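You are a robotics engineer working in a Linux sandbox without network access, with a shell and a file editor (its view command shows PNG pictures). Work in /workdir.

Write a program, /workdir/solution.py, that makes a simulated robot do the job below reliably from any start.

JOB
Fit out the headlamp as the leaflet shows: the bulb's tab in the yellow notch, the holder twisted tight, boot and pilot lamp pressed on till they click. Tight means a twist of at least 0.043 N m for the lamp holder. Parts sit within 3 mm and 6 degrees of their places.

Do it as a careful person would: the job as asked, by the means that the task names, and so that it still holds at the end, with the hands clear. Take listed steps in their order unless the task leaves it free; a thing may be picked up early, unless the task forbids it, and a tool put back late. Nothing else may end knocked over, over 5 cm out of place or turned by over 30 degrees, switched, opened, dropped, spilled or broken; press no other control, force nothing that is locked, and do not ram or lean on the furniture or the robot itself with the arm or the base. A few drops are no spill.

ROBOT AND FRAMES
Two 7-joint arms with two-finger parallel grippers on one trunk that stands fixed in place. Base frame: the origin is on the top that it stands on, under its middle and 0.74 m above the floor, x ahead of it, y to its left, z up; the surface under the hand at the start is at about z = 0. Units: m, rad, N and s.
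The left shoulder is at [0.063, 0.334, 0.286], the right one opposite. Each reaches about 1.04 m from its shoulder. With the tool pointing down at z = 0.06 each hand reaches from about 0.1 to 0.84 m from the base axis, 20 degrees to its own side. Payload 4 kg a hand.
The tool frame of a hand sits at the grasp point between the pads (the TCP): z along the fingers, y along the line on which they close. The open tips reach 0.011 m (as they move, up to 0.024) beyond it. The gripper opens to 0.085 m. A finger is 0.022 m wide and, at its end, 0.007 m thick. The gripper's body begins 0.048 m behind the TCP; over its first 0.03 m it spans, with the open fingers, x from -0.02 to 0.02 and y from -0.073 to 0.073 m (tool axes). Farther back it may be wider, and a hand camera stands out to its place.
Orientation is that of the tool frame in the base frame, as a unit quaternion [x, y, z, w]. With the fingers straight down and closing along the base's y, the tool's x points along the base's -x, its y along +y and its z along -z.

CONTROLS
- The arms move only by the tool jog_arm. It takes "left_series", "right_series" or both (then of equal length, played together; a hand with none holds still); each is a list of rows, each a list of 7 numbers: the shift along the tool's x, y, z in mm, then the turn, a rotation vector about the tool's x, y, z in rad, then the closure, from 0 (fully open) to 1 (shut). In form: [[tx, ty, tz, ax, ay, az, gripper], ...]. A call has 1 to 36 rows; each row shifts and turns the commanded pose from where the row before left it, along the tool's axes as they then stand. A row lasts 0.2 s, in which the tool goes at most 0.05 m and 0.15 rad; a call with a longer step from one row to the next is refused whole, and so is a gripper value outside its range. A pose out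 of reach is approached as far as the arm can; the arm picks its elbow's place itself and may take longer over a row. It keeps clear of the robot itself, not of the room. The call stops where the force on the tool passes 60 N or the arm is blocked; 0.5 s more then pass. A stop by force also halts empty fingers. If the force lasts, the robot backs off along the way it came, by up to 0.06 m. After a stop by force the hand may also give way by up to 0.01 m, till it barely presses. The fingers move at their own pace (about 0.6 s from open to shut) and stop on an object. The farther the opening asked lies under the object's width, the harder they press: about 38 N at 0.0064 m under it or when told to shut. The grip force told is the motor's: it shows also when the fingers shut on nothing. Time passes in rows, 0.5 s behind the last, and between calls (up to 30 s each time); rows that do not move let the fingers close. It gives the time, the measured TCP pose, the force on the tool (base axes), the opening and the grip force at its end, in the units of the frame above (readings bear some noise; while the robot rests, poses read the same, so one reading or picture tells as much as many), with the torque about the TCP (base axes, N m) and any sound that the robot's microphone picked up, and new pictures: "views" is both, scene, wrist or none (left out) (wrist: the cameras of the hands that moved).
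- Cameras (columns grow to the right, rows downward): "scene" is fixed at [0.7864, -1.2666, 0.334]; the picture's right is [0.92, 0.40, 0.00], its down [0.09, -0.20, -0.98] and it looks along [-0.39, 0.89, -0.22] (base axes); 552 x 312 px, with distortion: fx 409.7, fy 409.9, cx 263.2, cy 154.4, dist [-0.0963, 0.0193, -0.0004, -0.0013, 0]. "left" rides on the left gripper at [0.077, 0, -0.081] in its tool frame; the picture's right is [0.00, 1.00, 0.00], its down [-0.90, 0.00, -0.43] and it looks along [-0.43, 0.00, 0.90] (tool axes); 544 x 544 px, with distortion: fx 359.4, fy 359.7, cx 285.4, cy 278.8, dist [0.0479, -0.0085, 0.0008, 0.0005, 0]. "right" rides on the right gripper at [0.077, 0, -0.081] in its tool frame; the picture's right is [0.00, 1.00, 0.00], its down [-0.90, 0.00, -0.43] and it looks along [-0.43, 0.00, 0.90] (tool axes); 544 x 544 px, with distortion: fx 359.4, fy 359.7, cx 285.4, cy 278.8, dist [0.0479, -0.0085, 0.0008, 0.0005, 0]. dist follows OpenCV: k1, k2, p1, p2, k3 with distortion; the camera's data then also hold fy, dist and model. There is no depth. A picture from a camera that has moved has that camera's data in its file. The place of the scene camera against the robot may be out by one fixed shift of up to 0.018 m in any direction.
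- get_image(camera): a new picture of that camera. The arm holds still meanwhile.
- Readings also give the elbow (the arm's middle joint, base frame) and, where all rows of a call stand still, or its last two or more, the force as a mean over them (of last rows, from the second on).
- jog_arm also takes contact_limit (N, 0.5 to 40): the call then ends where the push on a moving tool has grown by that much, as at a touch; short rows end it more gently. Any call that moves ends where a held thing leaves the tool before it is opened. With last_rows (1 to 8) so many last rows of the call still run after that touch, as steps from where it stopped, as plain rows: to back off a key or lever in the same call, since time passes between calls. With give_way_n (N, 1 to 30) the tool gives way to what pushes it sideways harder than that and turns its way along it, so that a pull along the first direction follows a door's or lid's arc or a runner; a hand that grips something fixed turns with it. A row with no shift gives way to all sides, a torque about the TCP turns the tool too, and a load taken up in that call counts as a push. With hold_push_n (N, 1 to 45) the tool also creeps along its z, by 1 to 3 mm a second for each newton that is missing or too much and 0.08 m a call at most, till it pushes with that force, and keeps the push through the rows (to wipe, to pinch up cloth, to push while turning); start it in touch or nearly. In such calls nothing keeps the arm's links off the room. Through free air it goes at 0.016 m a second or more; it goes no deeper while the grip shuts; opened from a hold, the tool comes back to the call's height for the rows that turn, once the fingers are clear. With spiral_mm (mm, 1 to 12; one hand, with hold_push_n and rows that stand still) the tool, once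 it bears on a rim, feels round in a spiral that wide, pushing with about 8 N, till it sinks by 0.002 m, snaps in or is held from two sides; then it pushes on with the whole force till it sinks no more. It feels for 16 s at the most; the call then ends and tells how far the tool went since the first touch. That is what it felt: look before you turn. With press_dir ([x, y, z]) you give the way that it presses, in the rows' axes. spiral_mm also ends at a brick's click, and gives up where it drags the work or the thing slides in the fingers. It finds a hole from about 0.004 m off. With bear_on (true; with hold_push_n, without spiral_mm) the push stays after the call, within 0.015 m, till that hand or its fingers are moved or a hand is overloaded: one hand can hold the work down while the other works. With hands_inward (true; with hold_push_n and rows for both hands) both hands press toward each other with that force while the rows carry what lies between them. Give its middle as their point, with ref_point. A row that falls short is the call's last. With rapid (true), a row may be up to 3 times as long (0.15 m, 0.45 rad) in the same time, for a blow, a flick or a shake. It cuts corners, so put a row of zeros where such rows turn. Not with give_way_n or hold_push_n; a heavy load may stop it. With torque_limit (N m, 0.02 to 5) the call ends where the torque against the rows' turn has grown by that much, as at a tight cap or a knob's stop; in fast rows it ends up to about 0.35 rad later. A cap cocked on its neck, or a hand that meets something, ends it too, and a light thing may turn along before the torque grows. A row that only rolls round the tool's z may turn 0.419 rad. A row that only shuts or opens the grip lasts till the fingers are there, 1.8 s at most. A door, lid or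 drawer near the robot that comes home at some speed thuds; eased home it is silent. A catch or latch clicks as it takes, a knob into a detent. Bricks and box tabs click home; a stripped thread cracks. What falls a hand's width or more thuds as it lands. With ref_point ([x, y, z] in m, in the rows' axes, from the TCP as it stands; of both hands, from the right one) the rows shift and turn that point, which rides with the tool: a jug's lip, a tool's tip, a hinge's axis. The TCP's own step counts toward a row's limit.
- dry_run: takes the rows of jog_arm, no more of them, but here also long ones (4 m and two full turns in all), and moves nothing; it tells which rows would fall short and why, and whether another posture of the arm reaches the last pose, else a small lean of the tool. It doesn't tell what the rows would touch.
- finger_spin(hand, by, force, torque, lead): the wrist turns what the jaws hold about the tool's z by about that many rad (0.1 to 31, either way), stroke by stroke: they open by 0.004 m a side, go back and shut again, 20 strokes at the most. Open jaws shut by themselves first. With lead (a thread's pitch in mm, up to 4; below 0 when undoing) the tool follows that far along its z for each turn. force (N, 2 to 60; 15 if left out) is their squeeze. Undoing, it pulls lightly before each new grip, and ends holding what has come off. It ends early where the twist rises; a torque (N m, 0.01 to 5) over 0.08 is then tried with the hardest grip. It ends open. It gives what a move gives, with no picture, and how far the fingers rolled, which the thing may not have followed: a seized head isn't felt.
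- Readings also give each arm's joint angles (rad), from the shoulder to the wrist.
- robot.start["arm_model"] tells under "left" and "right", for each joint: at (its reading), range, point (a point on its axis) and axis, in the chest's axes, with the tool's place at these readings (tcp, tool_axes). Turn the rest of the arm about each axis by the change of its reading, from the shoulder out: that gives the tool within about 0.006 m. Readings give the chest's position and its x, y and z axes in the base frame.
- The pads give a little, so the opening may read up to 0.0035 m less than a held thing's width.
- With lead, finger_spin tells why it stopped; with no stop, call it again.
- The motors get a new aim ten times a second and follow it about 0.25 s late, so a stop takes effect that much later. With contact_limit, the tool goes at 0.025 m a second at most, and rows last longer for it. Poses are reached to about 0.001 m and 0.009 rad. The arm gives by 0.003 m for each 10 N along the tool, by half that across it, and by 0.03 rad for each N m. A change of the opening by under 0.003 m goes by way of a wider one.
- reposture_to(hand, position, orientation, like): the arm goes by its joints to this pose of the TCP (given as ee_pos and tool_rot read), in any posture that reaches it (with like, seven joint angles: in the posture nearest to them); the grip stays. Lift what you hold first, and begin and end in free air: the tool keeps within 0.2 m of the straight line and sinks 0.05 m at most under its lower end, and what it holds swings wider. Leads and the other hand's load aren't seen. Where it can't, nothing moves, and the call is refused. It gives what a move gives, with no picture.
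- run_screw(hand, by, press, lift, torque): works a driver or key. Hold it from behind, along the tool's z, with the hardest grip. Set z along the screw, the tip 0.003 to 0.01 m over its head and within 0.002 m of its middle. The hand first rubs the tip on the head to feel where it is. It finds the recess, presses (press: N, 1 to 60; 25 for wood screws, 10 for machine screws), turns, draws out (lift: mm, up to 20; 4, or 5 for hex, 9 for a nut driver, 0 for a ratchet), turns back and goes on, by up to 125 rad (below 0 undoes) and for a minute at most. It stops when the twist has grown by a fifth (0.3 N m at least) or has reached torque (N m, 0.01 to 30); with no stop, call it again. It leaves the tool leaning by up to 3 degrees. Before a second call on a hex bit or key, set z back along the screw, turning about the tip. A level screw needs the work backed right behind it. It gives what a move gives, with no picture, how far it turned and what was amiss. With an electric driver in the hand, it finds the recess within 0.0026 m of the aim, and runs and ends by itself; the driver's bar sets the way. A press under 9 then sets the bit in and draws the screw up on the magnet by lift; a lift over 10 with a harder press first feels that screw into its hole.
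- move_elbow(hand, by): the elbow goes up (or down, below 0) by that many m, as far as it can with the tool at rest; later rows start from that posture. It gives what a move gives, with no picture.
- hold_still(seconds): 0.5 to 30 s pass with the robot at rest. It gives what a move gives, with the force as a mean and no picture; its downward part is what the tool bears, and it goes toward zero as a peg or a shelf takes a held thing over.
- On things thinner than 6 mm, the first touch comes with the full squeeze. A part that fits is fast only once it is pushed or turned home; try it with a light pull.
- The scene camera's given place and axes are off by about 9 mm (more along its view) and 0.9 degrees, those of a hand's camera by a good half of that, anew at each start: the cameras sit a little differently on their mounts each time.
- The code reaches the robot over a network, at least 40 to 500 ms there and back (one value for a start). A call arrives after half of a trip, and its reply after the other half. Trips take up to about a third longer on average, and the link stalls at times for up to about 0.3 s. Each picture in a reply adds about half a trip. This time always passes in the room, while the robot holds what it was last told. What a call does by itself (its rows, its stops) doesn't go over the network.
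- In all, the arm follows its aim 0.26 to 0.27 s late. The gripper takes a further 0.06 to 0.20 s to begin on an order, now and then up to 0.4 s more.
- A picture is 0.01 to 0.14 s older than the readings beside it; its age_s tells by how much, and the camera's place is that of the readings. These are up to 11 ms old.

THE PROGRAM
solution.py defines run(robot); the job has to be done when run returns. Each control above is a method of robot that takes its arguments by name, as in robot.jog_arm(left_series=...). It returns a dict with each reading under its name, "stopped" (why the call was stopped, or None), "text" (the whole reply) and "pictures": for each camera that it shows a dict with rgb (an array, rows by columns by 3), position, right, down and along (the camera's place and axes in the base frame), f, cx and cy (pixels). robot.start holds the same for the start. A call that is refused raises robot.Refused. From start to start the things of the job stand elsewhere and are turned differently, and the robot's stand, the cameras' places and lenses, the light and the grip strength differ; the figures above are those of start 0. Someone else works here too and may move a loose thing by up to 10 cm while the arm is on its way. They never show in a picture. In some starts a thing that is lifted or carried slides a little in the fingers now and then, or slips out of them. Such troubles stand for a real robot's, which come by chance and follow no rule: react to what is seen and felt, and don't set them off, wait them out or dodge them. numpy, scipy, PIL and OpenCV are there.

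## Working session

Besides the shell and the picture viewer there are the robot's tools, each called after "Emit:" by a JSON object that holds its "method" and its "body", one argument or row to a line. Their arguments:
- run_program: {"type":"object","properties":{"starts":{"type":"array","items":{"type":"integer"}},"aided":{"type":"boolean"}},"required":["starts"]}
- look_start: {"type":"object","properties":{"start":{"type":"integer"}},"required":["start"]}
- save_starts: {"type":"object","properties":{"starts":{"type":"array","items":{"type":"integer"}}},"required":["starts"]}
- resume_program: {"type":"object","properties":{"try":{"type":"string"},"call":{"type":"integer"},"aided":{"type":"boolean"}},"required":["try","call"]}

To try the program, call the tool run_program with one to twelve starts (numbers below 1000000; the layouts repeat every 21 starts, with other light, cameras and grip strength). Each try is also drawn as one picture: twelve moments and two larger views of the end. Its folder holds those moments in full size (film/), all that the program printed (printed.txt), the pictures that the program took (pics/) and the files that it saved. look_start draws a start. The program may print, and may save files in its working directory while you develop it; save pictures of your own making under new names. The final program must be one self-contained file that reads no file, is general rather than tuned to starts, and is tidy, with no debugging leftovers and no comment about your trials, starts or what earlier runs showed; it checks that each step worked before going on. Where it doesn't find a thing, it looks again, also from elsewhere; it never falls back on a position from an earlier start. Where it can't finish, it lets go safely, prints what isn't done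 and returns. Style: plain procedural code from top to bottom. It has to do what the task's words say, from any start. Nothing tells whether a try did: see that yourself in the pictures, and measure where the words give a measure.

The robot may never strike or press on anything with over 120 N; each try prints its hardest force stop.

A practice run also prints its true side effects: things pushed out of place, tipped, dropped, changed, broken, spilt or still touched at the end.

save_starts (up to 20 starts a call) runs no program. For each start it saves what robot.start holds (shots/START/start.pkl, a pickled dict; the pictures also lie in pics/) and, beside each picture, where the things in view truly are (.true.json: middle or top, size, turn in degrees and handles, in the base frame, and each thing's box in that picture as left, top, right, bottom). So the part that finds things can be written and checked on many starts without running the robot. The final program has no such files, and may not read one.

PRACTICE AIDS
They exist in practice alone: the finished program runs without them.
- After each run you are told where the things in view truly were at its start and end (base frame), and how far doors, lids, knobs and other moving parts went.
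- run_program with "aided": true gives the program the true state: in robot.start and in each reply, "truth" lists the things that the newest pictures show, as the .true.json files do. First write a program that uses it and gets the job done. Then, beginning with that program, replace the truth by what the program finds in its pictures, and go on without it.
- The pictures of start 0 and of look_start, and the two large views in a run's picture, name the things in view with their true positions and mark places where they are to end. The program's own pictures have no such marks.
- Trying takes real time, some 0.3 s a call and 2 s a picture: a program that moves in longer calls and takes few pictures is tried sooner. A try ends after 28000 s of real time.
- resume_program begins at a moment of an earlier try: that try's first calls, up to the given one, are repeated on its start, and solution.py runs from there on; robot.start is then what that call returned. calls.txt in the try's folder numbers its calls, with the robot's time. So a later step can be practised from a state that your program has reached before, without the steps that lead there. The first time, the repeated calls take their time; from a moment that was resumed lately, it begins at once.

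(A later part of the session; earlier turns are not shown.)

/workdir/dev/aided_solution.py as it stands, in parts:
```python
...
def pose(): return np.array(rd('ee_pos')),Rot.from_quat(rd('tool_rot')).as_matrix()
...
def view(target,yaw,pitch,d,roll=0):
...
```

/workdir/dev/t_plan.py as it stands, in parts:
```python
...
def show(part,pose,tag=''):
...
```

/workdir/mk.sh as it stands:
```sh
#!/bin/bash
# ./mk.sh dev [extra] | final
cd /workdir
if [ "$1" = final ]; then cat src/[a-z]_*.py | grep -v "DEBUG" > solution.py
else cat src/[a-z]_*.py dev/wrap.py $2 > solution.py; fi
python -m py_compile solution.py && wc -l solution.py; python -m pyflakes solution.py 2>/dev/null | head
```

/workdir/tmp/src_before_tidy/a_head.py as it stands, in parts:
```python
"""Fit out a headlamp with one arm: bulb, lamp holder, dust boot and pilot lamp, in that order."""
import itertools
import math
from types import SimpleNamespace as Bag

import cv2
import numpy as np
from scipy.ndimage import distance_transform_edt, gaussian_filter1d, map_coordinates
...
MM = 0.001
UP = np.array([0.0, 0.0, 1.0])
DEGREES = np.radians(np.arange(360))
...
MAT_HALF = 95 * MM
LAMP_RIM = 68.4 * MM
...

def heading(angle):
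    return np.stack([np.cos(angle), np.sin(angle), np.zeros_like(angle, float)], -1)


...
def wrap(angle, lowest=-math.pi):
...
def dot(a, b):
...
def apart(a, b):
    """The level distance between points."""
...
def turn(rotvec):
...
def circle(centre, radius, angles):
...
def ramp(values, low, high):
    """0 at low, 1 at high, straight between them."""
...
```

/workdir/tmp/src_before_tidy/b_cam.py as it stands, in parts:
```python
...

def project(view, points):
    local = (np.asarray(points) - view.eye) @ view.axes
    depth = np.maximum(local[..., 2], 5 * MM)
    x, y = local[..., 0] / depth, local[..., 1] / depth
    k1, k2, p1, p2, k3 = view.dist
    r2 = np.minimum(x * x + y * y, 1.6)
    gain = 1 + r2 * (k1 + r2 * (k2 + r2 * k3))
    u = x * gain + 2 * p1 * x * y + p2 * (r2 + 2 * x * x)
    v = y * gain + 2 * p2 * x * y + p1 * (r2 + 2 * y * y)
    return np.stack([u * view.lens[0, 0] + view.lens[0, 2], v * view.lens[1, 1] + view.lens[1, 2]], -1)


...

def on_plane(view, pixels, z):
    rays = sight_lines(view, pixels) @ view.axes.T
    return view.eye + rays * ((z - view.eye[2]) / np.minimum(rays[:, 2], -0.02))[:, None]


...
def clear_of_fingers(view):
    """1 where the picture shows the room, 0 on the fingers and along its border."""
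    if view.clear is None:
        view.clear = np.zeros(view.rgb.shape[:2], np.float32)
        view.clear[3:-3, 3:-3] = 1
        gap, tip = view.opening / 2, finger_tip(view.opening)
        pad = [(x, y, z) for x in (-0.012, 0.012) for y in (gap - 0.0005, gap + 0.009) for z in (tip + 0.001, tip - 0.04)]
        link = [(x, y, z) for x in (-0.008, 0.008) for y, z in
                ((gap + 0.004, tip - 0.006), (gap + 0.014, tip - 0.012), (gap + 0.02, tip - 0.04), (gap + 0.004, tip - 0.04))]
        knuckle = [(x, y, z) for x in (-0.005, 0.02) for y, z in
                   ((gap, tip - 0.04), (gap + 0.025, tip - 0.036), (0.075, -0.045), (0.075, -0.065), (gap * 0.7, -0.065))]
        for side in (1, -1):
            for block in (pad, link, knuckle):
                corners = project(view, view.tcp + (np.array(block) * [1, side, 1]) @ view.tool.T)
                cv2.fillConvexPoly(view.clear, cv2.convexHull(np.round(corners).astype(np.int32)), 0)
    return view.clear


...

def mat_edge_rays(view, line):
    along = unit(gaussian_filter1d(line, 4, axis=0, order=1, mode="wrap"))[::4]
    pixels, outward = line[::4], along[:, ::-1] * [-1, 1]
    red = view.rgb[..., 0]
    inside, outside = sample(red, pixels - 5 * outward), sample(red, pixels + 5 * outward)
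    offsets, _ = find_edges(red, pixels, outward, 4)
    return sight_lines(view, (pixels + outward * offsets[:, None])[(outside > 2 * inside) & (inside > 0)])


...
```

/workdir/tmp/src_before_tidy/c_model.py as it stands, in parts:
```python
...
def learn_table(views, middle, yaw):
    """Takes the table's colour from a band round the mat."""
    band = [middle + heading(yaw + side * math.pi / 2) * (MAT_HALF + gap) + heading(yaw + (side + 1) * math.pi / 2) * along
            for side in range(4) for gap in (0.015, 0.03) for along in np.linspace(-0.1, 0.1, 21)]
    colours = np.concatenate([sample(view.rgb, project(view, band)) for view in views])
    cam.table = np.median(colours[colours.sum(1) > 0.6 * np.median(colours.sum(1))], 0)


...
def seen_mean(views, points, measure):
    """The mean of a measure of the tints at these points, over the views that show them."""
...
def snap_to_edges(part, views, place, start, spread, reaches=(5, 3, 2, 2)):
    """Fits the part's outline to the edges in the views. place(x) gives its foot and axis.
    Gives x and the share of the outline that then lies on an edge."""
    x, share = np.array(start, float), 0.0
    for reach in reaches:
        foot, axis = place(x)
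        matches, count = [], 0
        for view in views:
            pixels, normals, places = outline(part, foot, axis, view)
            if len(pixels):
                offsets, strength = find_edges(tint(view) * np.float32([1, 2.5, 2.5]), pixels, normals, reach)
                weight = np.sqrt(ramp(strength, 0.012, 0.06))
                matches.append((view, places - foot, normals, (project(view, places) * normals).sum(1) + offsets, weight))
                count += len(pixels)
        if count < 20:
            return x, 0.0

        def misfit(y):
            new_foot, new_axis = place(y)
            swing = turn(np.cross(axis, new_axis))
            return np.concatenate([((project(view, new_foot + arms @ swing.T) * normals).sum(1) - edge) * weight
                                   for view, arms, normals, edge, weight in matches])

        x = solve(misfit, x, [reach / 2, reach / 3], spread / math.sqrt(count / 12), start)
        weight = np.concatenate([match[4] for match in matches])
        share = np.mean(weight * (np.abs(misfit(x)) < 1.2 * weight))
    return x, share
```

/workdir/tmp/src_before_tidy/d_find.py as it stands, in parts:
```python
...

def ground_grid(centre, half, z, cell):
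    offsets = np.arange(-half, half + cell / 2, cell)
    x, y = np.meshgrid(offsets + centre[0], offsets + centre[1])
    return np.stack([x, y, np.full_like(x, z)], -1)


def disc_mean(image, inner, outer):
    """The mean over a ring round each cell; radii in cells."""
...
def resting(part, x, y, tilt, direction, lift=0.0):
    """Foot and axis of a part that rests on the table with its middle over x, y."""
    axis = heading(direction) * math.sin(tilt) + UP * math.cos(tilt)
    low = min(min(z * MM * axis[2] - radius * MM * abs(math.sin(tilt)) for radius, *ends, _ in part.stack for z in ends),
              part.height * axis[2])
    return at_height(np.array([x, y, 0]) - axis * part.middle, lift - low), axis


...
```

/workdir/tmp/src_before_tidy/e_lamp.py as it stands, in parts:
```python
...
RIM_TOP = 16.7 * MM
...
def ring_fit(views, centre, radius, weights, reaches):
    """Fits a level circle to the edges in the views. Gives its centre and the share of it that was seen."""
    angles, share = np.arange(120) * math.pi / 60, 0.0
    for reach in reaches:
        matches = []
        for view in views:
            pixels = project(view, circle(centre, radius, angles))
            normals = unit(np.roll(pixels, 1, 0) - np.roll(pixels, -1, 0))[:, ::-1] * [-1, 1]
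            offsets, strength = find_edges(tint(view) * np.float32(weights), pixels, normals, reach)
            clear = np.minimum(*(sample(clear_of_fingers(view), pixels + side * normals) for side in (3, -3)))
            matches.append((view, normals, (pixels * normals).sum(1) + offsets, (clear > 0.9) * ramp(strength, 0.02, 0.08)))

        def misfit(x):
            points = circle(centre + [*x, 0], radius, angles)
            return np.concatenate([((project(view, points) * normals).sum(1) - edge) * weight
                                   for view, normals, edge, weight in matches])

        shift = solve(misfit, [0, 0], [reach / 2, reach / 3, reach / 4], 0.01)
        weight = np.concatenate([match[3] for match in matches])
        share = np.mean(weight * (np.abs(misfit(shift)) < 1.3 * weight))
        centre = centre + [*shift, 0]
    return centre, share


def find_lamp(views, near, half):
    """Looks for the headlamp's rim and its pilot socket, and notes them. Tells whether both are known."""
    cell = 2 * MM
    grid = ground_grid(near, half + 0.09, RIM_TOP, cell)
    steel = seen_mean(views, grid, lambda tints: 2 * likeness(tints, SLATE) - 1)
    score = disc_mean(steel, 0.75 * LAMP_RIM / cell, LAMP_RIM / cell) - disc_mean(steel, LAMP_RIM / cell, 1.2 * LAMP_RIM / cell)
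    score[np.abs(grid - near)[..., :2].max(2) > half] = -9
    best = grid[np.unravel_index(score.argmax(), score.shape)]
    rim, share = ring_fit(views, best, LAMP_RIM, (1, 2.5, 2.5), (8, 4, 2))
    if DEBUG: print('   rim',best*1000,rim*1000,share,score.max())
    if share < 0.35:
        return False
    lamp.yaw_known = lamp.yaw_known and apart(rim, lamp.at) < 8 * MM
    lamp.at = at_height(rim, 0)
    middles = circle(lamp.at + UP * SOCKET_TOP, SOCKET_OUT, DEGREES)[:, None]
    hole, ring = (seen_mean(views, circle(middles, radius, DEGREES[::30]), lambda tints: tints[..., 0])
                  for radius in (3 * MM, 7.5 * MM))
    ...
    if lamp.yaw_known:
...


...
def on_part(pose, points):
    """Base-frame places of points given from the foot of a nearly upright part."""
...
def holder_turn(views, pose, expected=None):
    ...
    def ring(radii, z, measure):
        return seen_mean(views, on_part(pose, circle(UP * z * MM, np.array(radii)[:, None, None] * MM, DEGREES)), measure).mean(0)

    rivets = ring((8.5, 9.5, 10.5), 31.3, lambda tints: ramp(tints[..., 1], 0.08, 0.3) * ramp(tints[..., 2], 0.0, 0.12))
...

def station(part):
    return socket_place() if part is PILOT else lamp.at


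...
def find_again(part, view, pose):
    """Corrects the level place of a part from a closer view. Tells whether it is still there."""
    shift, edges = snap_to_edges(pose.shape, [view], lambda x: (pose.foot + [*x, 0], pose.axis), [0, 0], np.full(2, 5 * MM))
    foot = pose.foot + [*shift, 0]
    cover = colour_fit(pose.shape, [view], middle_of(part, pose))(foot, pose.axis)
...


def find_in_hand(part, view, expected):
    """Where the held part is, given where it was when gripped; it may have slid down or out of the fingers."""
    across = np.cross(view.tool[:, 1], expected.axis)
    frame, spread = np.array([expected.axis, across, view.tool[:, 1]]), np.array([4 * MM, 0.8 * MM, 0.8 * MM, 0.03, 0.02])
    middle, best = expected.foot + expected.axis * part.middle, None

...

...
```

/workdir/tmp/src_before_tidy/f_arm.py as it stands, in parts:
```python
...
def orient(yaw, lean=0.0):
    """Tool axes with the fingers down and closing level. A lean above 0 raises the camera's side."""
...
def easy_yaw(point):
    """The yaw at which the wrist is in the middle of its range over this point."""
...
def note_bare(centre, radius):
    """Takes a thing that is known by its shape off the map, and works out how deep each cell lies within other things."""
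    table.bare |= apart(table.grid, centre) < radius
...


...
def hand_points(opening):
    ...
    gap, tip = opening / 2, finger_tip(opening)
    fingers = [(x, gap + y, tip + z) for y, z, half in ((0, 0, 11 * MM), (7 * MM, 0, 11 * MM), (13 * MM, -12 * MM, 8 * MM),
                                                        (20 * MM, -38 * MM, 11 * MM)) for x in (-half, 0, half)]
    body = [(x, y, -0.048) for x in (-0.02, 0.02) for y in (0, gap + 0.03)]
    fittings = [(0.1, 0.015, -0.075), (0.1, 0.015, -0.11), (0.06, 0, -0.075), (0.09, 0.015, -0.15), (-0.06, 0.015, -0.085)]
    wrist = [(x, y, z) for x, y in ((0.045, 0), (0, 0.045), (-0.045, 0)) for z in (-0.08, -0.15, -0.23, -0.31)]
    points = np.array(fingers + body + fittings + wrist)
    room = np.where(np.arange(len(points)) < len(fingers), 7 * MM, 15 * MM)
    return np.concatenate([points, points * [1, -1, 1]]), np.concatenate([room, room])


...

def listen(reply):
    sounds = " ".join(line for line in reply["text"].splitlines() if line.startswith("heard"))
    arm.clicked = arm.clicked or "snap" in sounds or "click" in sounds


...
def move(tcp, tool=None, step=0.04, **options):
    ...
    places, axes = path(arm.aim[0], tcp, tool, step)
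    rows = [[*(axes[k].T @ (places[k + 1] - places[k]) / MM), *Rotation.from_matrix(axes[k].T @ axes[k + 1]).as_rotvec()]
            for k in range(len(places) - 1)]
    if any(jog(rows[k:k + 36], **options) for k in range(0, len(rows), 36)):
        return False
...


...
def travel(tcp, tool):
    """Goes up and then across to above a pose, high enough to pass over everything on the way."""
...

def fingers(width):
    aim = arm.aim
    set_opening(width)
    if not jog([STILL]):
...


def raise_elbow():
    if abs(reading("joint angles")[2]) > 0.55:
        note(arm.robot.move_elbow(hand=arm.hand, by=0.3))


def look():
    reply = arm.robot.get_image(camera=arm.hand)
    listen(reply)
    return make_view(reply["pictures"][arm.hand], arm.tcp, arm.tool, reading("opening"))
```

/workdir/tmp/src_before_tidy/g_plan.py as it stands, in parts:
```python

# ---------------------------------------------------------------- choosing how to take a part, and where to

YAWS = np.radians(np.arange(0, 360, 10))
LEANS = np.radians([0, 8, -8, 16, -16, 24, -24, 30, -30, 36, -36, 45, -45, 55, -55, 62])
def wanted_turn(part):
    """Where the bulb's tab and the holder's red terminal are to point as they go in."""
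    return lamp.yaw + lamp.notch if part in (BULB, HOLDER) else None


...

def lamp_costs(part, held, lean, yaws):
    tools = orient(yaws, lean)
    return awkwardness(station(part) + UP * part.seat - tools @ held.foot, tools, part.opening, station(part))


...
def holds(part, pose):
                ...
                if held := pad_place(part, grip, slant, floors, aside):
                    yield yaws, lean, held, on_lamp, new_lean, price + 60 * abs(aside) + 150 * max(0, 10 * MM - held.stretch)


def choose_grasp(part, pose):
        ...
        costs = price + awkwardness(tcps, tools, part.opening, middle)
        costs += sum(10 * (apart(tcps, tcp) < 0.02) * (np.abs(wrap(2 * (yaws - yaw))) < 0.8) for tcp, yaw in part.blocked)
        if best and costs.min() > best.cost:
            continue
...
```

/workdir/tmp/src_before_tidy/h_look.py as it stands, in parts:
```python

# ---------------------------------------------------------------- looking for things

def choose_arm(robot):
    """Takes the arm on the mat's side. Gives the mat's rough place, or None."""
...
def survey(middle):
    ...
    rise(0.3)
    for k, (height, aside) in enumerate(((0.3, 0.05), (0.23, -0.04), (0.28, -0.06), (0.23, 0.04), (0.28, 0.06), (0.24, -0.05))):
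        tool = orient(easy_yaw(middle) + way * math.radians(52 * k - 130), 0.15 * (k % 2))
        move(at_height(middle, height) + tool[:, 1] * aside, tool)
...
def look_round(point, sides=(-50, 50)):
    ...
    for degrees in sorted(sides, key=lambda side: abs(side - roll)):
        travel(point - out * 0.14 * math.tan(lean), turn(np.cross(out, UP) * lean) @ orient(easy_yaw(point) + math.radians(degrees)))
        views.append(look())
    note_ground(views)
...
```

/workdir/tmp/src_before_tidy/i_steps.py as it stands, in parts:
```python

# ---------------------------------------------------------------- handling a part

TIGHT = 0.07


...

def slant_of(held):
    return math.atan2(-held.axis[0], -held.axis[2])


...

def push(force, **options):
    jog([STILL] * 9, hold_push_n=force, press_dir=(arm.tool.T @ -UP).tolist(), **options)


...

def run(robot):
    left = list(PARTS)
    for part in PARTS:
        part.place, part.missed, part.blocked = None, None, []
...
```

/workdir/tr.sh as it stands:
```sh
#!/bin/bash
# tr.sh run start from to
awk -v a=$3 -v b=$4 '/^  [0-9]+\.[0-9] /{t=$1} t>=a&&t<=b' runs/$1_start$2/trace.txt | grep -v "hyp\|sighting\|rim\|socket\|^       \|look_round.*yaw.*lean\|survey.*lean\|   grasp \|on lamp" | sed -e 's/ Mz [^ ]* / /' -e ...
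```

```bash
cd /workdir; python - <<'E'
def sub(f, old, new):
    p='src/'+f; s=open(p).read(); assert s.count(old)==1,(f,old,s.count(old)); open(p,'w').write(s.replace(old,new))

sub('a_head.py','''"""Fit out a headlamp with one arm: bulb, lamp holder, dust boot and pilot lamp, in that order."""
''','''"""Fit out a headlamp with one arm: bulb, lamp holder, dust boot and pilot lamp, in that order.

The hand's camera is first calibrated on the square mat under the headlamp. Then each part in turn is found by fitting
its shape to pictures, picked up, lined up by sight, pushed in, and looked at again. A part that lies on its side is
stood up first, and one that is moved or dropped is looked for anew. Units are m, rad and N unless marked otherwise.
"""
''')
sub('a_head.py','''def heading(angle):
''','''def heading(angle):
    """The level unit vector in this direction."""
''')
sub('b_cam.py','''        pad = [(x, y, z) for x in (-0.012, 0.012) for y in (gap - 0.0005, gap + 0.009) for z in (tip + 0.001, tip - 0.04)]
        link = [(x, y, z) for x in (-0.008, 0.008) for y, z in
                ((gap + 0.004, tip - 0.006), (gap + 0.014, tip - 0.012), (gap + 0.02, tip - 0.04), (gap + 0.004, tip - 0.04))]
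        knuckle = [(x, y, z) for x in (-0.005, 0.02) for y, z in
                   ((gap, tip - 0.04), (gap + 0.025, tip - 0.036), (0.075, -0.045), (0.075, -0.065), (gap * 0.7, -0.065))]
''','''        pad = list(itertools.product((-0.012, 0.012), (gap - 0.0005, gap + 0.009), (tip + 0.001, tip - 0.04)))
        link = [(x, gap + y, tip - z) for x in (-0.008, 0.008)
                for y, z in ((0.004, 0.006), (0.014, 0.012), (0.02, 0.04), (0.004, 0.04))]
        knuckle = [(x, y, z) for x in (-0.005, 0.02) for y, z in ((gap, tip - 0.04), (gap + 0.025, tip - 0.036),
                                                                  (0.075, -0.045), (0.075, -0.065), (gap * 0.7, -0.065))]
''')
sub('b_cam.py','''        knuckle = [(x, y, z) for x in (-0.005, 0.02) for y, z in ((gap, tip - 0.04), (gap + 0.025, tip - 0.036),
                                                                  (0.075, -0.045), (0.075, -0.065), (gap * 0.7, -0.065))]
''','''        flank = (gap, tip - 0.04), (gap + 0.025, tip - 0.036), (0.075, -0.045), (0.075, -0.065), (gap * 0.7, -0.065)
        knuckle = [(x, y, z) for x in (-0.005, 0.02) for y, z in flank]
''')
sub('b_cam.py','''def project(view, points):
''','''def project(view, points):
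    """The pixels at which the view shows these points."""
''')
sub('b_cam.py','''def on_plane(view, pixels, z):
''','''def on_plane(view, pixels, z):
    """The points at this height that these pixels show."""
''')
sub('b_cam.py','''def mat_edge_rays(view, line):
''','''def mat_edge_rays(view, line):
    """Rays through the mat's edge, where the bare table lies beside it."""
''')
sub('c_model.py','''    band = [middle + heading(yaw + side * math.pi / 2) * (MAT_HALF + gap) + heading(yaw + (side + 1) * math.pi / 2) * along
''','''    band = [middle + turn(UP * (yaw + side * math.pi / 2)) @ [MAT_HALF + gap, along, 0]
''')
sub('c_model.py','''                weight = np.sqrt(ramp(strength, 0.012, 0.06))
                matches.append((view, places - foot, normals, (project(view, places) * normals).sum(1) + offsets, weight))
''','''                edge, weight = dot(project(view, places), normals) + offsets, np.sqrt(ramp(strength, 0.012, 0.06))
                matches.append((view, places - foot, normals, edge, weight))
''')
sub('c_model.py','''((project(view, new_foot + arms @ swing.T) * normals).sum(1) - edge) * weight''','''(dot(project(view, new_foot + arms @ swing.T), normals) - edge) * weight''')
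sub('d_find.py','''    low = min(min(z * MM * axis[2] - radius * MM * abs(math.sin(tilt)) for radius, *ends, _ in part.stack for z in ends),
              part.height * axis[2])
''','''    rims = [(z * axis[2] - radius * abs(math.sin(tilt))) * MM for radius, *ends, _ in part.stack for z in ends]
    low = min(*rims, part.height * axis[2])
''')
sub('d_find.py','''def ground_grid(centre, half, z, cell):
''','''def ground_grid(centre, half, z, cell):
    """A level square of points round the centre."""
''')
sub('e_lamp.py','''            matches.append((view, normals, (pixels * normals).sum(1) + offsets, (clear > 0.9) * ramp(strength, 0.02, 0.08)))
''','''            matches.append((view, normals, dot(pixels, normals) + offsets, (clear > 0.9) * ramp(strength, 0.02, 0.08)))
''')
sub('e_lamp.py','''((project(view, points) * normals).sum(1) - edge) * weight''','''(dot(project(view, points), normals) - edge) * weight''')
sub('e_lamp.py','''    grid = ground_grid(near, half + 0.09, RIM_TOP, cell)
''','''    grid, size = ground_grid(near, half + 0.09, RIM_TOP, cell), LAMP_RIM / cell
''')
sub('e_lamp.py','''disc_mean(steel, 0.75 * LAMP_RIM / cell, LAMP_RIM / cell) - disc_mean(steel, LAMP_RIM / cell, 1.2 * LAMP_RIM / cell)''','''disc_mean(steel, 0.75 * size, size) - disc_mean(steel, size, 1.2 * size)''')
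sub('e_lamp.py','''        return seen_mean(views, on_part(pose, circle(UP * z * MM, np.array(radii)[:, None, None] * MM, DEGREES)), measure).mean(0)
''','''        points = circle(UP * z * MM, np.array(radii)[:, None, None] * MM, DEGREES)
        return seen_mean(views, on_part(pose, points), measure).mean(0)
''')
sub('e_lamp.py','''    shift, edges = snap_to_edges(pose.shape, [view], lambda x: (pose.foot + [*x, 0], pose.axis), [0, 0], np.full(2, 5 * MM))
''','''    shift, edges = snap_to_edges(pose.shape, [view], lambda x: (pose.foot + [*x, 0], pose.axis), [0, 0], 5 * MM)
''')
sub('e_lamp.py','''    across = np.cross(view.tool[:, 1], expected.axis)
    frame, spread = np.array([expected.axis, across, view.tool[:, 1]]), np.array([4 * MM, 0.8 * MM, 0.8 * MM, 0.03, 0.02])
''','''    frame = np.array([expected.axis, np.cross(view.tool[:, 1], expected.axis), view.tool[:, 1]])
    spread = np.array([4 * MM, 0.8 * MM, 0.8 * MM, 0.03, 0.02])
''')
sub('e_lamp.py','''def station(part):
''','''def station(part):
    """The point on the table over which the part is fitted."""
''')
sub('f_arm.py','''    """Takes a thing that is known by its shape off the map, and works out how deep each cell lies within other things."""''','''    """Takes a thing of known shape off the map, and works out how deep each cell lies within other things."""''')
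sub('f_arm.py','''    fingers = [(x, gap + y, tip + z) for y, z, half in ((0, 0, 11 * MM), (7 * MM, 0, 11 * MM), (13 * MM, -12 * MM, 8 * MM),
                                                        (20 * MM, -38 * MM, 11 * MM)) for x in (-half, 0, half)]
''','''    flank = np.array([(0, 0, 11), (7, 0, 11), (13, -12, 8), (20, -38, 11)]) * MM
    finger = [(x, gap + y, tip + z) for y, z, half in flank for x in (-half, 0, half)]
''')
sub('f_arm.py','''    fittings = [(0.1, 0.015, -0.075), (0.1, 0.015, -0.11), (0.06, 0, -0.075), (0.09, 0.015, -0.15), (-0.06, 0.015, -0.085)]
''','''    fittings = [(0.1, 0.015, -0.075), (0.1, 0.015, -0.11), (0.06, 0, -0.075), (0.09, 0.015, -0.15),
                (-0.06, 0.015, -0.085)]
''')
sub('f_arm.py','''np.array(fingers + body + fittings + wrist)''','''np.array(finger + body + fittings + wrist)''')
sub('f_arm.py','''< len(fingers), 7''','''< len(finger), 7''')
sub('f_arm.py','''    rows = [[*(axes[k].T @ (places[k + 1] - places[k]) / MM), *Rotation.from_matrix(axes[k].T @ axes[k + 1]).as_rotvec()]
            for k in range(len(places) - 1)]
''','''    rows = [[*(before.T @ shift / MM), *Rotation.from_matrix(before.T @ after).as_rotvec()]
            for shift, before, after in zip(np.diff(places, axis=0), axes, axes[1:])]
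''')
sub('f_arm.py','''def listen(reply):
''','''def listen(reply):
    """Notes a click in what the microphone picked up."""
''')
sub('f_arm.py','''def fingers(width):
''','''def fingers(width):
    """Opens or shuts the fingers to this width."""
''')
sub('f_arm.py','''def raise_elbow():
''','''def raise_elbow():
    """Brings the elbow back up where it has swung aside."""
''')
sub('f_arm.py','''def look():
''','''def look():
    """A new view from the hand's camera."""
''')
sub('g_plan.py','''
# ---------------------------------------------------------------- choosing''','''

# ---------------------------------------------------------------- choosing''')
sub('g_plan.py','''    """Where the bulb's tab and the holder's red terminal are to point as they go in."""''','''    """Where the bulb's tab and the holder's red terminal are to point as they go in: at the yellow notch.
    The holder's half turn then brings that terminal to the far side, as the leaflet has it."""''')
sub('g_plan.py','''                    yield yaws, lean, held, on_lamp, new_lean, price + 60 * abs(aside) + 150 * max(0, 10 * MM - held.stretch)
''','''                    looseness = 60 * abs(aside) + 150 * max(0, 10 * MM - held.stretch)
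                    yield yaws, lean, held, on_lamp, new_lean, price + looseness
''')
sub('g_plan.py','''        costs += sum(10 * (apart(tcps, tcp) < 0.02) * (np.abs(wrap(2 * (yaws - yaw))) < 0.8) for tcp, yaw in part.blocked)
''','''        for tcp, yaw in part.blocked:
            costs += 10 * (apart(tcps, tcp) < 0.02) * (np.abs(wrap(2 * (yaws - yaw))) < 0.8)
''')
sub('g_plan.py','''def lamp_costs(part, held, lean, yaws):
''','''def lamp_costs(part, held, lean, yaws):
    """The cost of fitting the held part with each of these yaws."""
''')
sub('h_look.py','''
# ---------------------------------------------------------------- looking for''','''

# ---------------------------------------------------------------- looking for''')
sub('h_look.py','''    for k, (height, aside) in enumerate(((0.3, 0.05), (0.23, -0.04), (0.28, -0.06), (0.23, 0.04), (0.28, 0.06), (0.24, -0.05))):
''','''    stops = (0.3, 0.05), (0.23, -0.04), (0.28, -0.06), (0.23, 0.04), (0.28, 0.06), (0.24, -0.05)
    for k, (height, aside) in enumerate(stops):
''')
sub('h_look.py','''        travel(point - out * 0.14 * math.tan(lean), turn(np.cross(out, UP) * lean) @ orient(easy_yaw(point) + math.radians(degrees)))
''','''        tool = turn(np.cross(out, UP) * lean) @ orient(easy_yaw(point) + math.radians(degrees))
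        travel(point - out * 0.14 * math.tan(lean), tool)
''')
sub('i_steps.py','''
# ---------------------------------------------------------------- handling''','''

# ---------------------------------------------------------------- handling''')
sub('i_steps.py','''TIGHT = 0.07
''','''TIGHT = 0.07    # N m: the 0.043 that is asked for, and a margin for the noise of the reading
''')
sub('i_steps.py','''def slant_of(held):
''','''def slant_of(held):
    """The held part's tilt against the tool."""
''')
sub('i_steps.py','''def push(force, **options):
''','''def push(force, **options):
    """Presses straight down with this force."""
''')
sub('i_steps.py','''def run(robot):
    left''','''def run(robot):
    """Fits the parts in their order, and ends with the hand empty and clear."""
    left''')
E
./mk.sh final; grep -n '.\{121,\}' solution.py; grep -n -B3 -A1 '^# -----' solution.py | grep -v '^--' | head -90; sed -n 1,30p solution.py
```

```text
1435 solution.py
26-table = Bag()   # the mat's middle, the leaflet's place and a map of where the table is bare
27-
28-
29:# ---------------------------------------------------------------- geometry
30-
85-    return x
86-
87-
88:# ---------------------------------------------------------------- pictures
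89-
175-    return steps[4:-4][best] + 0.25 * np.clip((a - c) / (a - 2 * b + c - 1e-9), -1, 1), peaks[rows, best]
176-
177-
178:# ---------------------------------------------------------------- the mat, and the camera's mount
179-
232-    return (np.array([x[6], x[7], 0]), x[8]) if good else None
233-
234-
235:# ---------------------------------------------------------------- the parts as stacks of cylinders
236-
318-    return pixels[keep], normals[keep], places[keep]
319-
320-
321:# ---------------------------------------------------------------- colours
322-
399-    return x, share
400-
401-
402:# ---------------------------------------------------------------- finding the parts
403-
509-    return best if best and best.quality > 1.15 else None
510-
511-
512:# ---------------------------------------------------------------- finding the headlamp, and the parts' turns
513-
695-            best = Bag(foot=foot, axis=axis, quality=share)
696-    return best
697-
698:# ---------------------------------------------------------------- what the arm can reach, and the room for the hand
699-
818-            + 1.5 * lean ** 2 + 0.02 * roll ** 2)
819-
820-
821:# ---------------------------------------------------------------- moving the arm
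822-
912-    return make_view(reply["pictures"][arm.hand], arm.tcp, arm.tool, reading("opening"))
913-
914-
915:# ---------------------------------------------------------------- choosing how to take a part, and where to
916-
1048-    return best
1049-
1050-
1051:# ---------------------------------------------------------------- looking for things
1052-
1198-    return pose
1199-
1200-
1201:# ---------------------------------------------------------------- handling a part
1202-
"""Fit out a headlamp with one arm: bulb, lamp holder, dust boot and pilot lamp, in that order.

The hand's camera is first calibrated on the square mat under the headlamp. Then each part in turn is found by fitting
its shape to pictures, picked up, lined up by sight, pushed in, and looked at again. A part that lies on its side is
stood up first, and one that is moved or dropped is looked for anew. Units are m, rad and N unless marked otherwise.
"""
import itertools
import math
from types import SimpleNamespace as Bag

import cv2
import numpy as np
from scipy.ndimage import distance_transform_edt, gaussian_filter1d, map_coordinates
from scipy.spatial.transform import Rotation

MM = 0.001
UP = np.array([0.0, 0.0, 1.0])
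DEGREES = np.radians(np.arange(360))
MAT_TOP = 3 * MM
MAT_HALF = 95 * MM
LAMP_RIM = 68.4 * MM

arm = Bag()     # the robot, the working hand, its last reading and its commanded pose
cam = Bag()     # the hand camera's mount and the table's colour as that camera sees it
lamp = Bag()    # the headlamp's axis, the direction of its pilot socket and that of its yellow notch
table = Bag()   # the mat's middle, the leaflet's place and a map of where the table is bare


# ---------------------------------------------------------------- geometry
```

```bash
cd /workdir; python - <<'E'
p='src/f_arm.py'; s=open(p).read(); open(p,'w').write('\n'+s)
E
./mk.sh dev; python dev/replay.py 28 013 2>&1 | tail -15; ./mk.sh dev dev/scen.py
```

```text
1520 solution.py
t34 bulb at [ 201. -455.   -1.] tilt 0 q2.5
t70 bulb lamp [ 473. -502.   32.] tilt 0 q2.1
The bulb is fitted.
t77 lamp h at [ 650. -558.   -1.] tilt 0 q1.8
t114 lamp h lamp [ 473. -502.   61.] tilt 1 q2.3
t148 lamp h lamp [ 473. -502.   59.] tilt 0 q2.3
The lamp holder is fitted.
t156 dust b at [ 715. -609.   -2.] tilt 0 q2.0
t190 dust b lamp [ 474. -501.   54.] tilt 1 q2.0
The dust boot is fitted.
t198 pilot  at [ 331. -315.   -1.] tilt 0 q2.4
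t232 pilot  lamp [ 509. -537.   44.] tilt 1 q2.2
The pilot lamp is fitted. 
t 232.29999999999998 cpu 85 pics 52
1543 solution.py
```

Emit:
{"method": "run_program", "body": {
  "starts": [101,103,104,105],
  "aided": true
}}

```text
start 101: the program ran to its end; ended at 386 s after 197 calls; force stops 0; side effects: head bulb on the floor; picture: runs/016_start101/film.png
truly, at the start (base frame, m): headlamp middle [0.48, -0.5, 0.036], turned -43.0 degrees; headlamp bulb middle [0.361, -0.305, 0.026], turned -56.0 degrees; lamp holder middle [0.485, -0.696, 0.02], turned -24.0 degrees; dust boot middle [0.656, -0.567, 0.015], turned 120.0 degrees; pilot lamp middle [0.593, -0.474, 0.019], turned -32.0 degrees; lamp block middle [0.311, -0.382, 0.02], turned -45.0 degrees; leaflet middle [0.684, -0.312, 0.133], turned -34.0 degrees
truly, at the end (base frame, m): headlamp middle [0.48, -0.5, 0.036], turned -43.0 degrees; headlamp bulb middle [0.81, -1.114, -0.728], turned -24.0 degrees; lamp holder middle [0.485, -0.696, 0.02], turned -24.0 degrees; dust boot middle [0.656, -0.567, 0.015], turned 120.0 degrees; pilot lamp middle [0.593, -0.474, 0.019], turned -32.0 degrees; green lamp lead middle [0.774, -0.824, 0.004]; green holder plug middle [0.881, -0.717, 0.01], turned -45.0 degrees; green banded flat plug middle [0.668, -0.93, 0.008], turned -45.0 degrees; leaflet middle [0.684, -0.312, 0.133], turned -34.0 degrees
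t54 bulb at [ 362. -304.   -1.] tilt 0 q1.7
pick failed
t78 bulb at [ 390. -218.    5.] tilt 76 q2.1
grasp cost 6.5 lean -36->40 lamp
grasp cost 6.5 lean -36->40 lamp
pick failed
t124 bulb at [ 390. -218.    6.] tilt 76 q2.1
grasp cost 6.5 lean -36->40 lamp
grasp cost 6.5 lean -36->40 lamp
t161 SCEN drop mid bulb [ 428. -389.  149.]
t198 bulb at [ 437. -438.   54.] tilt 180 q2.0
grasp cost 10.6 lean -45->23 [ 574. -630.    0.]
grasp cost 10.6 lean -45->23 [ 574. -630.    0.]
t249 bulb at [ 593. -586.    6.] tilt 76 q2.1
grasp cost 6.0 lean 24->-52 lamp
grasp cost 6.0 lean 24->-52 lamp
t283 SLIP
t384 bulb None
The bulb is nowhere to be seen.
Not done: bulb, lamp holder, dust boot, pilot lamp. 
t 385.8 cpu 72 pics 81

start 103: the program ran to its end; ended at 541 s after 322 calls; force stops 0; side effects: none; picture: runs/016_start103/film.png
truly, at the start (base frame, m): headlamp middle [0.477, -0.504, 0.036], turned -48.0 degrees; headlamp bulb middle [0.414, -0.362, 0.026], turned -170.0 degrees; lamp holder middle [0.665, -0.547, 0.02], turned -109.0 degrees; dust boot middle [0.593, -0.691, 0.015], turned -64.0 degrees; pilot lamp middle [0.188, -0.482, 0.019], turned -104.0 degrees; lamp block middle [0.311, -0.382, 0.02], turned -45.0 degrees; leaflet middle [0.73, -0.362, 0.133], turned -48.0 degrees
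truly, at the end (base frame, m): headlamp middle [0.476, -0.515, 0.036], turned -49.0 degrees; lamp holder middle [0.476, -0.515, 0.079], turned -50.0 degrees; dust boot middle [0.476, -0.515, 0.07], turned -51.0 degrees; pilot lamp middle [0.509, -0.552, 0.064], turned -75.0 degrees; lamp block middle [0.311, -0.382, 0.02], turned -45.0 degrees; leaflet middle [0.73, -0.362, 0.133], turned -48.0 degrees
t37 bulb at [ 414. -365.    0.] tilt 0 q2.1
t54 SCEN drop mid bulb [ 443. -422.  147.]
t96 bulb at [ 442. -417.    1.] tilt 0 q2.3
t140 bulb lamp [ 477. -505.   33.] tilt 1 q2.2
t181 bulb lamp [ 477. -505.   32.] tilt 0 q2.2
t216 bulb lamp [ 477. -505.   33.] tilt 0 q2.2
The bulb is fitted.
t222 lamp h at [ 665. -547.   -0.] tilt 0 q1.9
t240 SCEN drop lift lamp holder [ 633. -554.  149.]
t281 lamp h at [ 528. -635.   -0.] tilt 0 q2.3
t317 lamp h lamp [ 477. -504.   62.] tilt 0 q2.4
t347 lamp h lamp [ 476. -504.   59.] tilt 0 q2.3
The lamp holder is fitted.
t354 dust b at [ 593. -691.   -1.] tilt 0 q2.1
t373 SCEN drop lamp dust boot [ 491. -500.  150.]
t381 dust b lamp [ 476. -505.   60.] tilt 1 q1.5
t429 STOP stopped in row 9 (right hand): it sank and bears again, or is held from two side
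spiral ['the right tool went since the first touch: [0.0037, 0.0023, -0.011]', 'stopped in row 9 (right hand): it sank and bears again, or is held from two sides; the commanded pose is now t']
t448 STOP stopped in row 9 (right hand): it sank and bears again, or is held from two side
spiral ['the right tool went since the first touch: [0.0026, 0.0023, -0.0118]', 'stopped in row 9 (right hand): it sank and bears again, or is held from two sides; the commanded pose is now t']
t467 dust b at [ 401. -336.   -1.] tilt 0 q2.1
t498 dust b lamp [ 475. -514.   55.] tilt 1 q1.9
The dust boot is fitted.
t506 pilot  at [ 188. -482.   -0.] tilt 0 q2.6
SCEN bias pilot lamp
t538 pilot  lamp [ 508. -553.   46.] tilt 1 q2.5
The pilot lamp is fitted. 
t 540.9 cpu 127 pics 119

start 104: the program ran to its end; ended at 678 s after 369 calls; force stops 0; side effects: none; picture: runs/016_start104/film.png
truly, at the start (base frame, m): headlamp middle [0.482, -0.51, 0.036], turned -45.0 degrees; headlamp bulb middle [0.426, -0.361, 0.026], turned 128.0 degrees; lamp holder middle [0.36, -0.629, 0.02], turned 171.0 degrees; dust boot middle [0.589, -0.606, 0.015], turned -30.0 degrees; pilot lamp middle [0.203, -0.423, 0.019], turned 83.0 degrees; lamp block middle [0.311, -0.382, 0.02], turned -45.0 degrees; leaflet middle [0.688, -0.347, 0.133], turned -36.0 degrees
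truly, at the end (base frame, m): headlamp middle [0.482, -0.514, 0.036], turned -49.0 degrees; headlamp bulb middle [0.48, -0.516, 0.059], turned -47.0 degrees; lamp holder middle [0.482, -0.514, 0.079], turned -51.0 degrees; dust boot middle [0.482, -0.514, 0.07], turned -66.0 degrees; pilot lamp middle [0.515, -0.552, 0.064], turned 180.0 degrees; lamp block middle [0.311, -0.382, 0.02], turned -45.0 degrees; leaflet middle [0.688, -0.347, 0.133], turned -36.0 degrees
t40 bulb at [ 424. -362.   -0.] tilt 0 q1.6
t59 SCEN drop mid bulb [ 467. -446.  148.]
t101 bulb at [ 464. -378.    7.] tilt 76 q2.0
grasp cost 9.1 lean -24->-24 [ 346. -222.    0.]
grasp cost 9.1 lean -24->-24 [ 346. -222.    0.]
t157 bulb at [ 365. -255.    6.] tilt 76 q2.1
grasp cost 6.4 lean -36->40 lamp
grasp cost 6.4 lean -36->40 lamp
t184 short in travel<pick<fit
t185 short in pick<fit
pick failed
t192 bulb at [ 365. -256.    6.] tilt 76 q2.2
grasp cost 9.0 lean -24->-24 [ 310. -510.    0.]
grasp cost 9.0 lean -24->-24 [ 310. -510.    0.]
t244 bulb at [ 288. -535.    6.] tilt 76 q2.1
grasp cost 6.4 lean -36->40 lamp
grasp cost 6.4 lean -36->40 lamp
t305 bulb lamp [ 483. -510.   37.] tilt 1 q1.8
t338 bulb lamp [ 482. -510.   32.] tilt 1 q2.1
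The bulb is fitted.
t346 lamp h at [ 360. -628.   -1.] tilt 0 q2.3
SCEN bias lamp holder
t386 STOP stopped in row 9 (right hand): it sank and bears again, or is held from two side
spiral ['the right tool went since the first touch: [0.0006, 0.0001, -0.0077]', 'stopped in row 9 (right hand): it sank and bears again, or is held from two sides; the commanded pose is now t']
t394 lamp h lamp [ 481. -510.   60.] tilt 0 q1.9
t426 lamp h lamp [ 482. -514.   58.] tilt 0 q2.1
The lamp holder is fitted.
t432 dust b at [ 589. -606.   -1.] tilt 0 q2.1
t451 SCEN drop lift dust boot [ 581. -582.  150.]
t489 dust b at [ 563. -566.    0.] tilt 0 q1.8
t526 dust b lamp [ 482. -514.   54.] tilt 2 q1.7
The dust boot is fitted.
t534 pilot  at [ 204. -422.   -1.] tilt 0 q2.4
t551 SCEN drop lamp pilot lamp [ 529. -561.  150.]
t580 pilot  at [ 532. -564.    7.] tilt 90 q2.8
grasp cost 8.4 lean 0->0 [ 418. -654.    0.]
grasp cost 8.4 lean 0->0 [ 418. -654.    0.]
t629 pilot  at [ 395. -641.    8.] tilt 90 q2.7
grasp cost 4.2 lean -30->60 lamp
t676 pilot  lamp [ 515. -552.   44.] tilt 1 q2.0
The pilot lamp is fitted. 
t 677.5 cpu 132 pics 134

start 105: the program ran to its end; ended at 617 s after 301 calls; force stops 0; side effects: none; picture: runs/016_start105/film.png
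truly, at the start (base frame, m): headlamp middle [0.479, -0.502, 0.036], turned -48.0 degrees; headlamp bulb middle [0.354, -0.269, 0.026], turned 102.0 degrees; lamp holder middle [0.626, -0.691, 0.02], turned -9.0 degrees; dust boot middle [0.682, -0.61, 0.015], turned -43.0 degrees; pilot lamp middle [0.324, -0.538, 0.019], turned -86.0 degrees; leaflet middle [0.604, -0.235, 0.133], turned -47.0 degrees; lamp block middle [0.311, -0.382, 0.02], turned -45.0 degrees
truly, at the end (base frame, m): headlamp middle [0.487, -0.496, 0.036], turned -51.0 degrees; lamp holder middle [0.487, -0.496, 0.079], turned -49.0 degrees; dust boot middle [0.487, -0.496, 0.07], turned -43.0 degrees; pilot lamp middle [0.519, -0.535, 0.064], turned -76.0 degrees; lamp block middle [0.308, -0.379, 0.02], turned -44.0 degrees; leaflet middle [0.604, -0.235, 0.133], turned -47.0 degrees
t54 bulb at [ 353. -269.    0.] tilt 0 q1.6
t76 SCEN drop mid bulb [ 413. -398.  150.]
t120 bulb at [ 382. -358.    6.] tilt 76 q2.0
grasp cost 6.8 lean -45->31 lamp
grasp cost 6.8 lean -45->31 lamp
t184 bulb lamp [ 480. -500.   36.] tilt 1 q1.8
t221 bulb lamp [ 480. -501.   33.] tilt 1 q1.9
The bulb is fitted.
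t229 lamp h at [ 626. -691.   -1.] tilt 0 q1.9
t247 SCEN drop lamp lamp holder [ 483. -487.  150.]
t290 lamp h at [ 477. -324.   24.] tilt 109 q2.1
grasp cost 6.1 lean 36->-48 [ 346. -210.    0.]
grasp cost 6.1 lean 36->-48 [ 346. -210.    0.]
t350 lamp h at [ 337. -195.   -1.] tilt 0 q1.6
spiral ['the right tool went since the first touch: [0.0082, 0.0056, -0.0003]']
t409 lamp h lamp [ 488. -495.   63.] tilt 1 q1.9
t444 lamp h lamp [ 488. -495.   59.] tilt 1 q1.7
The lamp holder is fitted.
t451 dust b at [ 682. -609.   -0.] tilt 0 q2.0
t468 short in insert<fit
t471 SCEN drop lift dust boot [ 672. -610.  153.]
t530 dust b at [ 653. -602.   -1.] tilt 0 q1.9
t572 dust b lamp [ 488. -496.   55.] tilt 1 q1.8
The dust boot is fitted.
t579 pilot  at [ 324. -537.    0.] tilt 0 q2.5
SCEN bias pilot lamp
t614 pilot  lamp [ 519. -535.   46.] tilt 0 q2.3
The pilot lamp is fitted. 
t 616.6 cpu 118 pics 114
```

```bash
cd /workdir; ./tr.sh 016 101 78 125 230 | tail -32; echo ......; ./tr.sh 016 101 249 290 230 | tail -40
```

```text
  look 15 look_round<search_near TRUE [0.394, -0.244, 0.012] yaw 13.0 tilt 70 foot -0.011
      fit bulb [ 389.67 -217.83    5.4 ] [ 0.17 -0.96  0.23] 2.12
t78 bulb at [ 390. -218.    5.] tilt 76 q2.1
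      home? bulb [-84.2  245.9  -56.72] 76.5 False None
grasp cost 6.5 lean -36->40 lamp
  look 16 look_round<fit TRUE [0.394, -0.244, 0.012] yaw 13.0 tilt 70 foot -0.011
  look 17 look_round<fit TRUE [0.394, -0.244, 0.012] yaw 13.0 tilt 70 foot -0.011
  look 18 look_round<fit TRUE [0.394, -0.244, 0.012] yaw 13.0 tilt 70 foot -0.011
grasp cost 6.5 lean -36->40 lamp
  106.7 travel<pick<fit 33  [ 400.3 -277.5  159.9] yaw -260 lean -36 F [0.7, 0.2, 0.0] op 0.042 
  108.0 pick<fit 3  [ 400.2 -278.3   73.7] yaw -260 lean -37 F [0.0, -0.1, 0.2] op 0.042 
  look 19 pick<fit TRUE [0.394, -0.244, 0.012] yaw 13.0 tilt 70 foot -0.011
      again [-0.41  2.89] 0.77 0.59
  110.8 pick<fit 4 {cl: 4} [ 400.2 -273.8   30.3] yaw -260 lean -37 F [0.5, 0.2, 0.1] op 0.042 
  look 20 pick<fit TRUE [0.394, -0.244, 0.012] yaw 13.0 tilt 70 foot -0.011
      again [-0.51  3.48] 0.8 0.55
  112.1 pick<fit 1 {cl: 4} [ 399.5 -270.5   29.6] yaw -260 lean -37 F [-0.4, -0.7, 0.0] op 0.042 
  113.4 fingers<pick<fit 1  [ 399.4 -270.6   29.5] yaw -260 lean -37 F [0.3, -0.4, 0.0] op 0.027 
  114.6 fingers<pick<fit 1  [ 399.4 -270.6   29.5] yaw -260 lean -37 F [-0.1, -0.3, 0.4] op 0.042 
pick failed
  116.3 rise<fit 4  [ 396.2 -270.1  158.7] yaw -260 lean -36 F [0.1, 0.4, 0.3] op 0.0417 
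   miss [-3.2  0.5 -1.3]
  look 21 look_round<search_near TRUE [0.395, -0.244, 0.012] yaw 14.0 tilt 69 foot -0.012
  look 22 look_round<search_near TRUE [0.395, -0.244, 0.012] yaw 14.0 tilt 69 foot -0.012
      fit bulb [ 390.25 -217.75    5.65] [ 0.18 -0.96  0.24] 2.14
t124 bulb at [ 390. -218.    6.] tilt 76 q2.1
      home? bulb [-83.22 246.08 -56.38] 76.3 False None
grasp cost 6.5 lean -36->40 lamp
......
  look 46 look_round<fit TRUE [0.584, -0.61, 0.013] yaw 161.0 tilt 76 foot -0.01
  look 47 look_round<fit TRUE [0.584, -0.61, 0.013] yaw 161.0 tilt 76 foot -0.01
  look 48 look_round<fit TRUE [0.584, -0.61, 0.013] yaw 161.0 tilt 76 foot -0.01
grasp cost 6.0 lean 24->-52 lamp
  274.2 travel<pick<fit 32  [ 574.  -639.5  159.9] yaw -109 lean 24 F [-1.0, 0.4, -0.3] op 0.0415 
  275.4 pick<fit 3  [ 572.4 -637.8   76.9] yaw -109 lean 24 F [-0.5, -0.1, 0.2] op 0.0415 
   miss [-2.   2.2 -1.1]
  look 49 pick<fit TRUE [0.584, -0.61, 0.013] yaw 161.0 tilt 76 foot -0.01
      again [-0.84 -0.02] 1.12 0.51
  278.1 pick<fit 4 {cl: 4} [ 576.3 -641.    32.5] yaw -109 lean 24 F [-0.5, -0.7, 0.3] op 0.0415 
  look 50 pick<fit TRUE [0.584, -0.61, 0.013] yaw 161.0 tilt 76 foot -0.01
      again [0.3  0.38] 1.3 0.62
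  279.5 pick<fit 1 {cl: 4} [ 575.1 -641.4   33. ] yaw -109 lean 24 F [-1.1, 0.3, -0.1] op 0.0415 
  280.8 fingers<pick<fit 1  [ 575.1 -641.4   33. ] yaw -109 lean 24 F [-0.1, 0.2, 0.6] op 0.0148 
  282.9 rise<travel<insert 4  [ 573.7 -643.1  161.8] yaw -109 lean 24 F [-0.1, -0.2, -0.8] op 0.0036 ['heard: thud', ' 4 (right hand): the held thing left the tool; the commanded pose is now the measured one']
t283 SLIP
  look 51 look_round<search_near TRUE [0.81, -1.114, -0.728] yaw -24.0 tilt 75 foot -0.751
```

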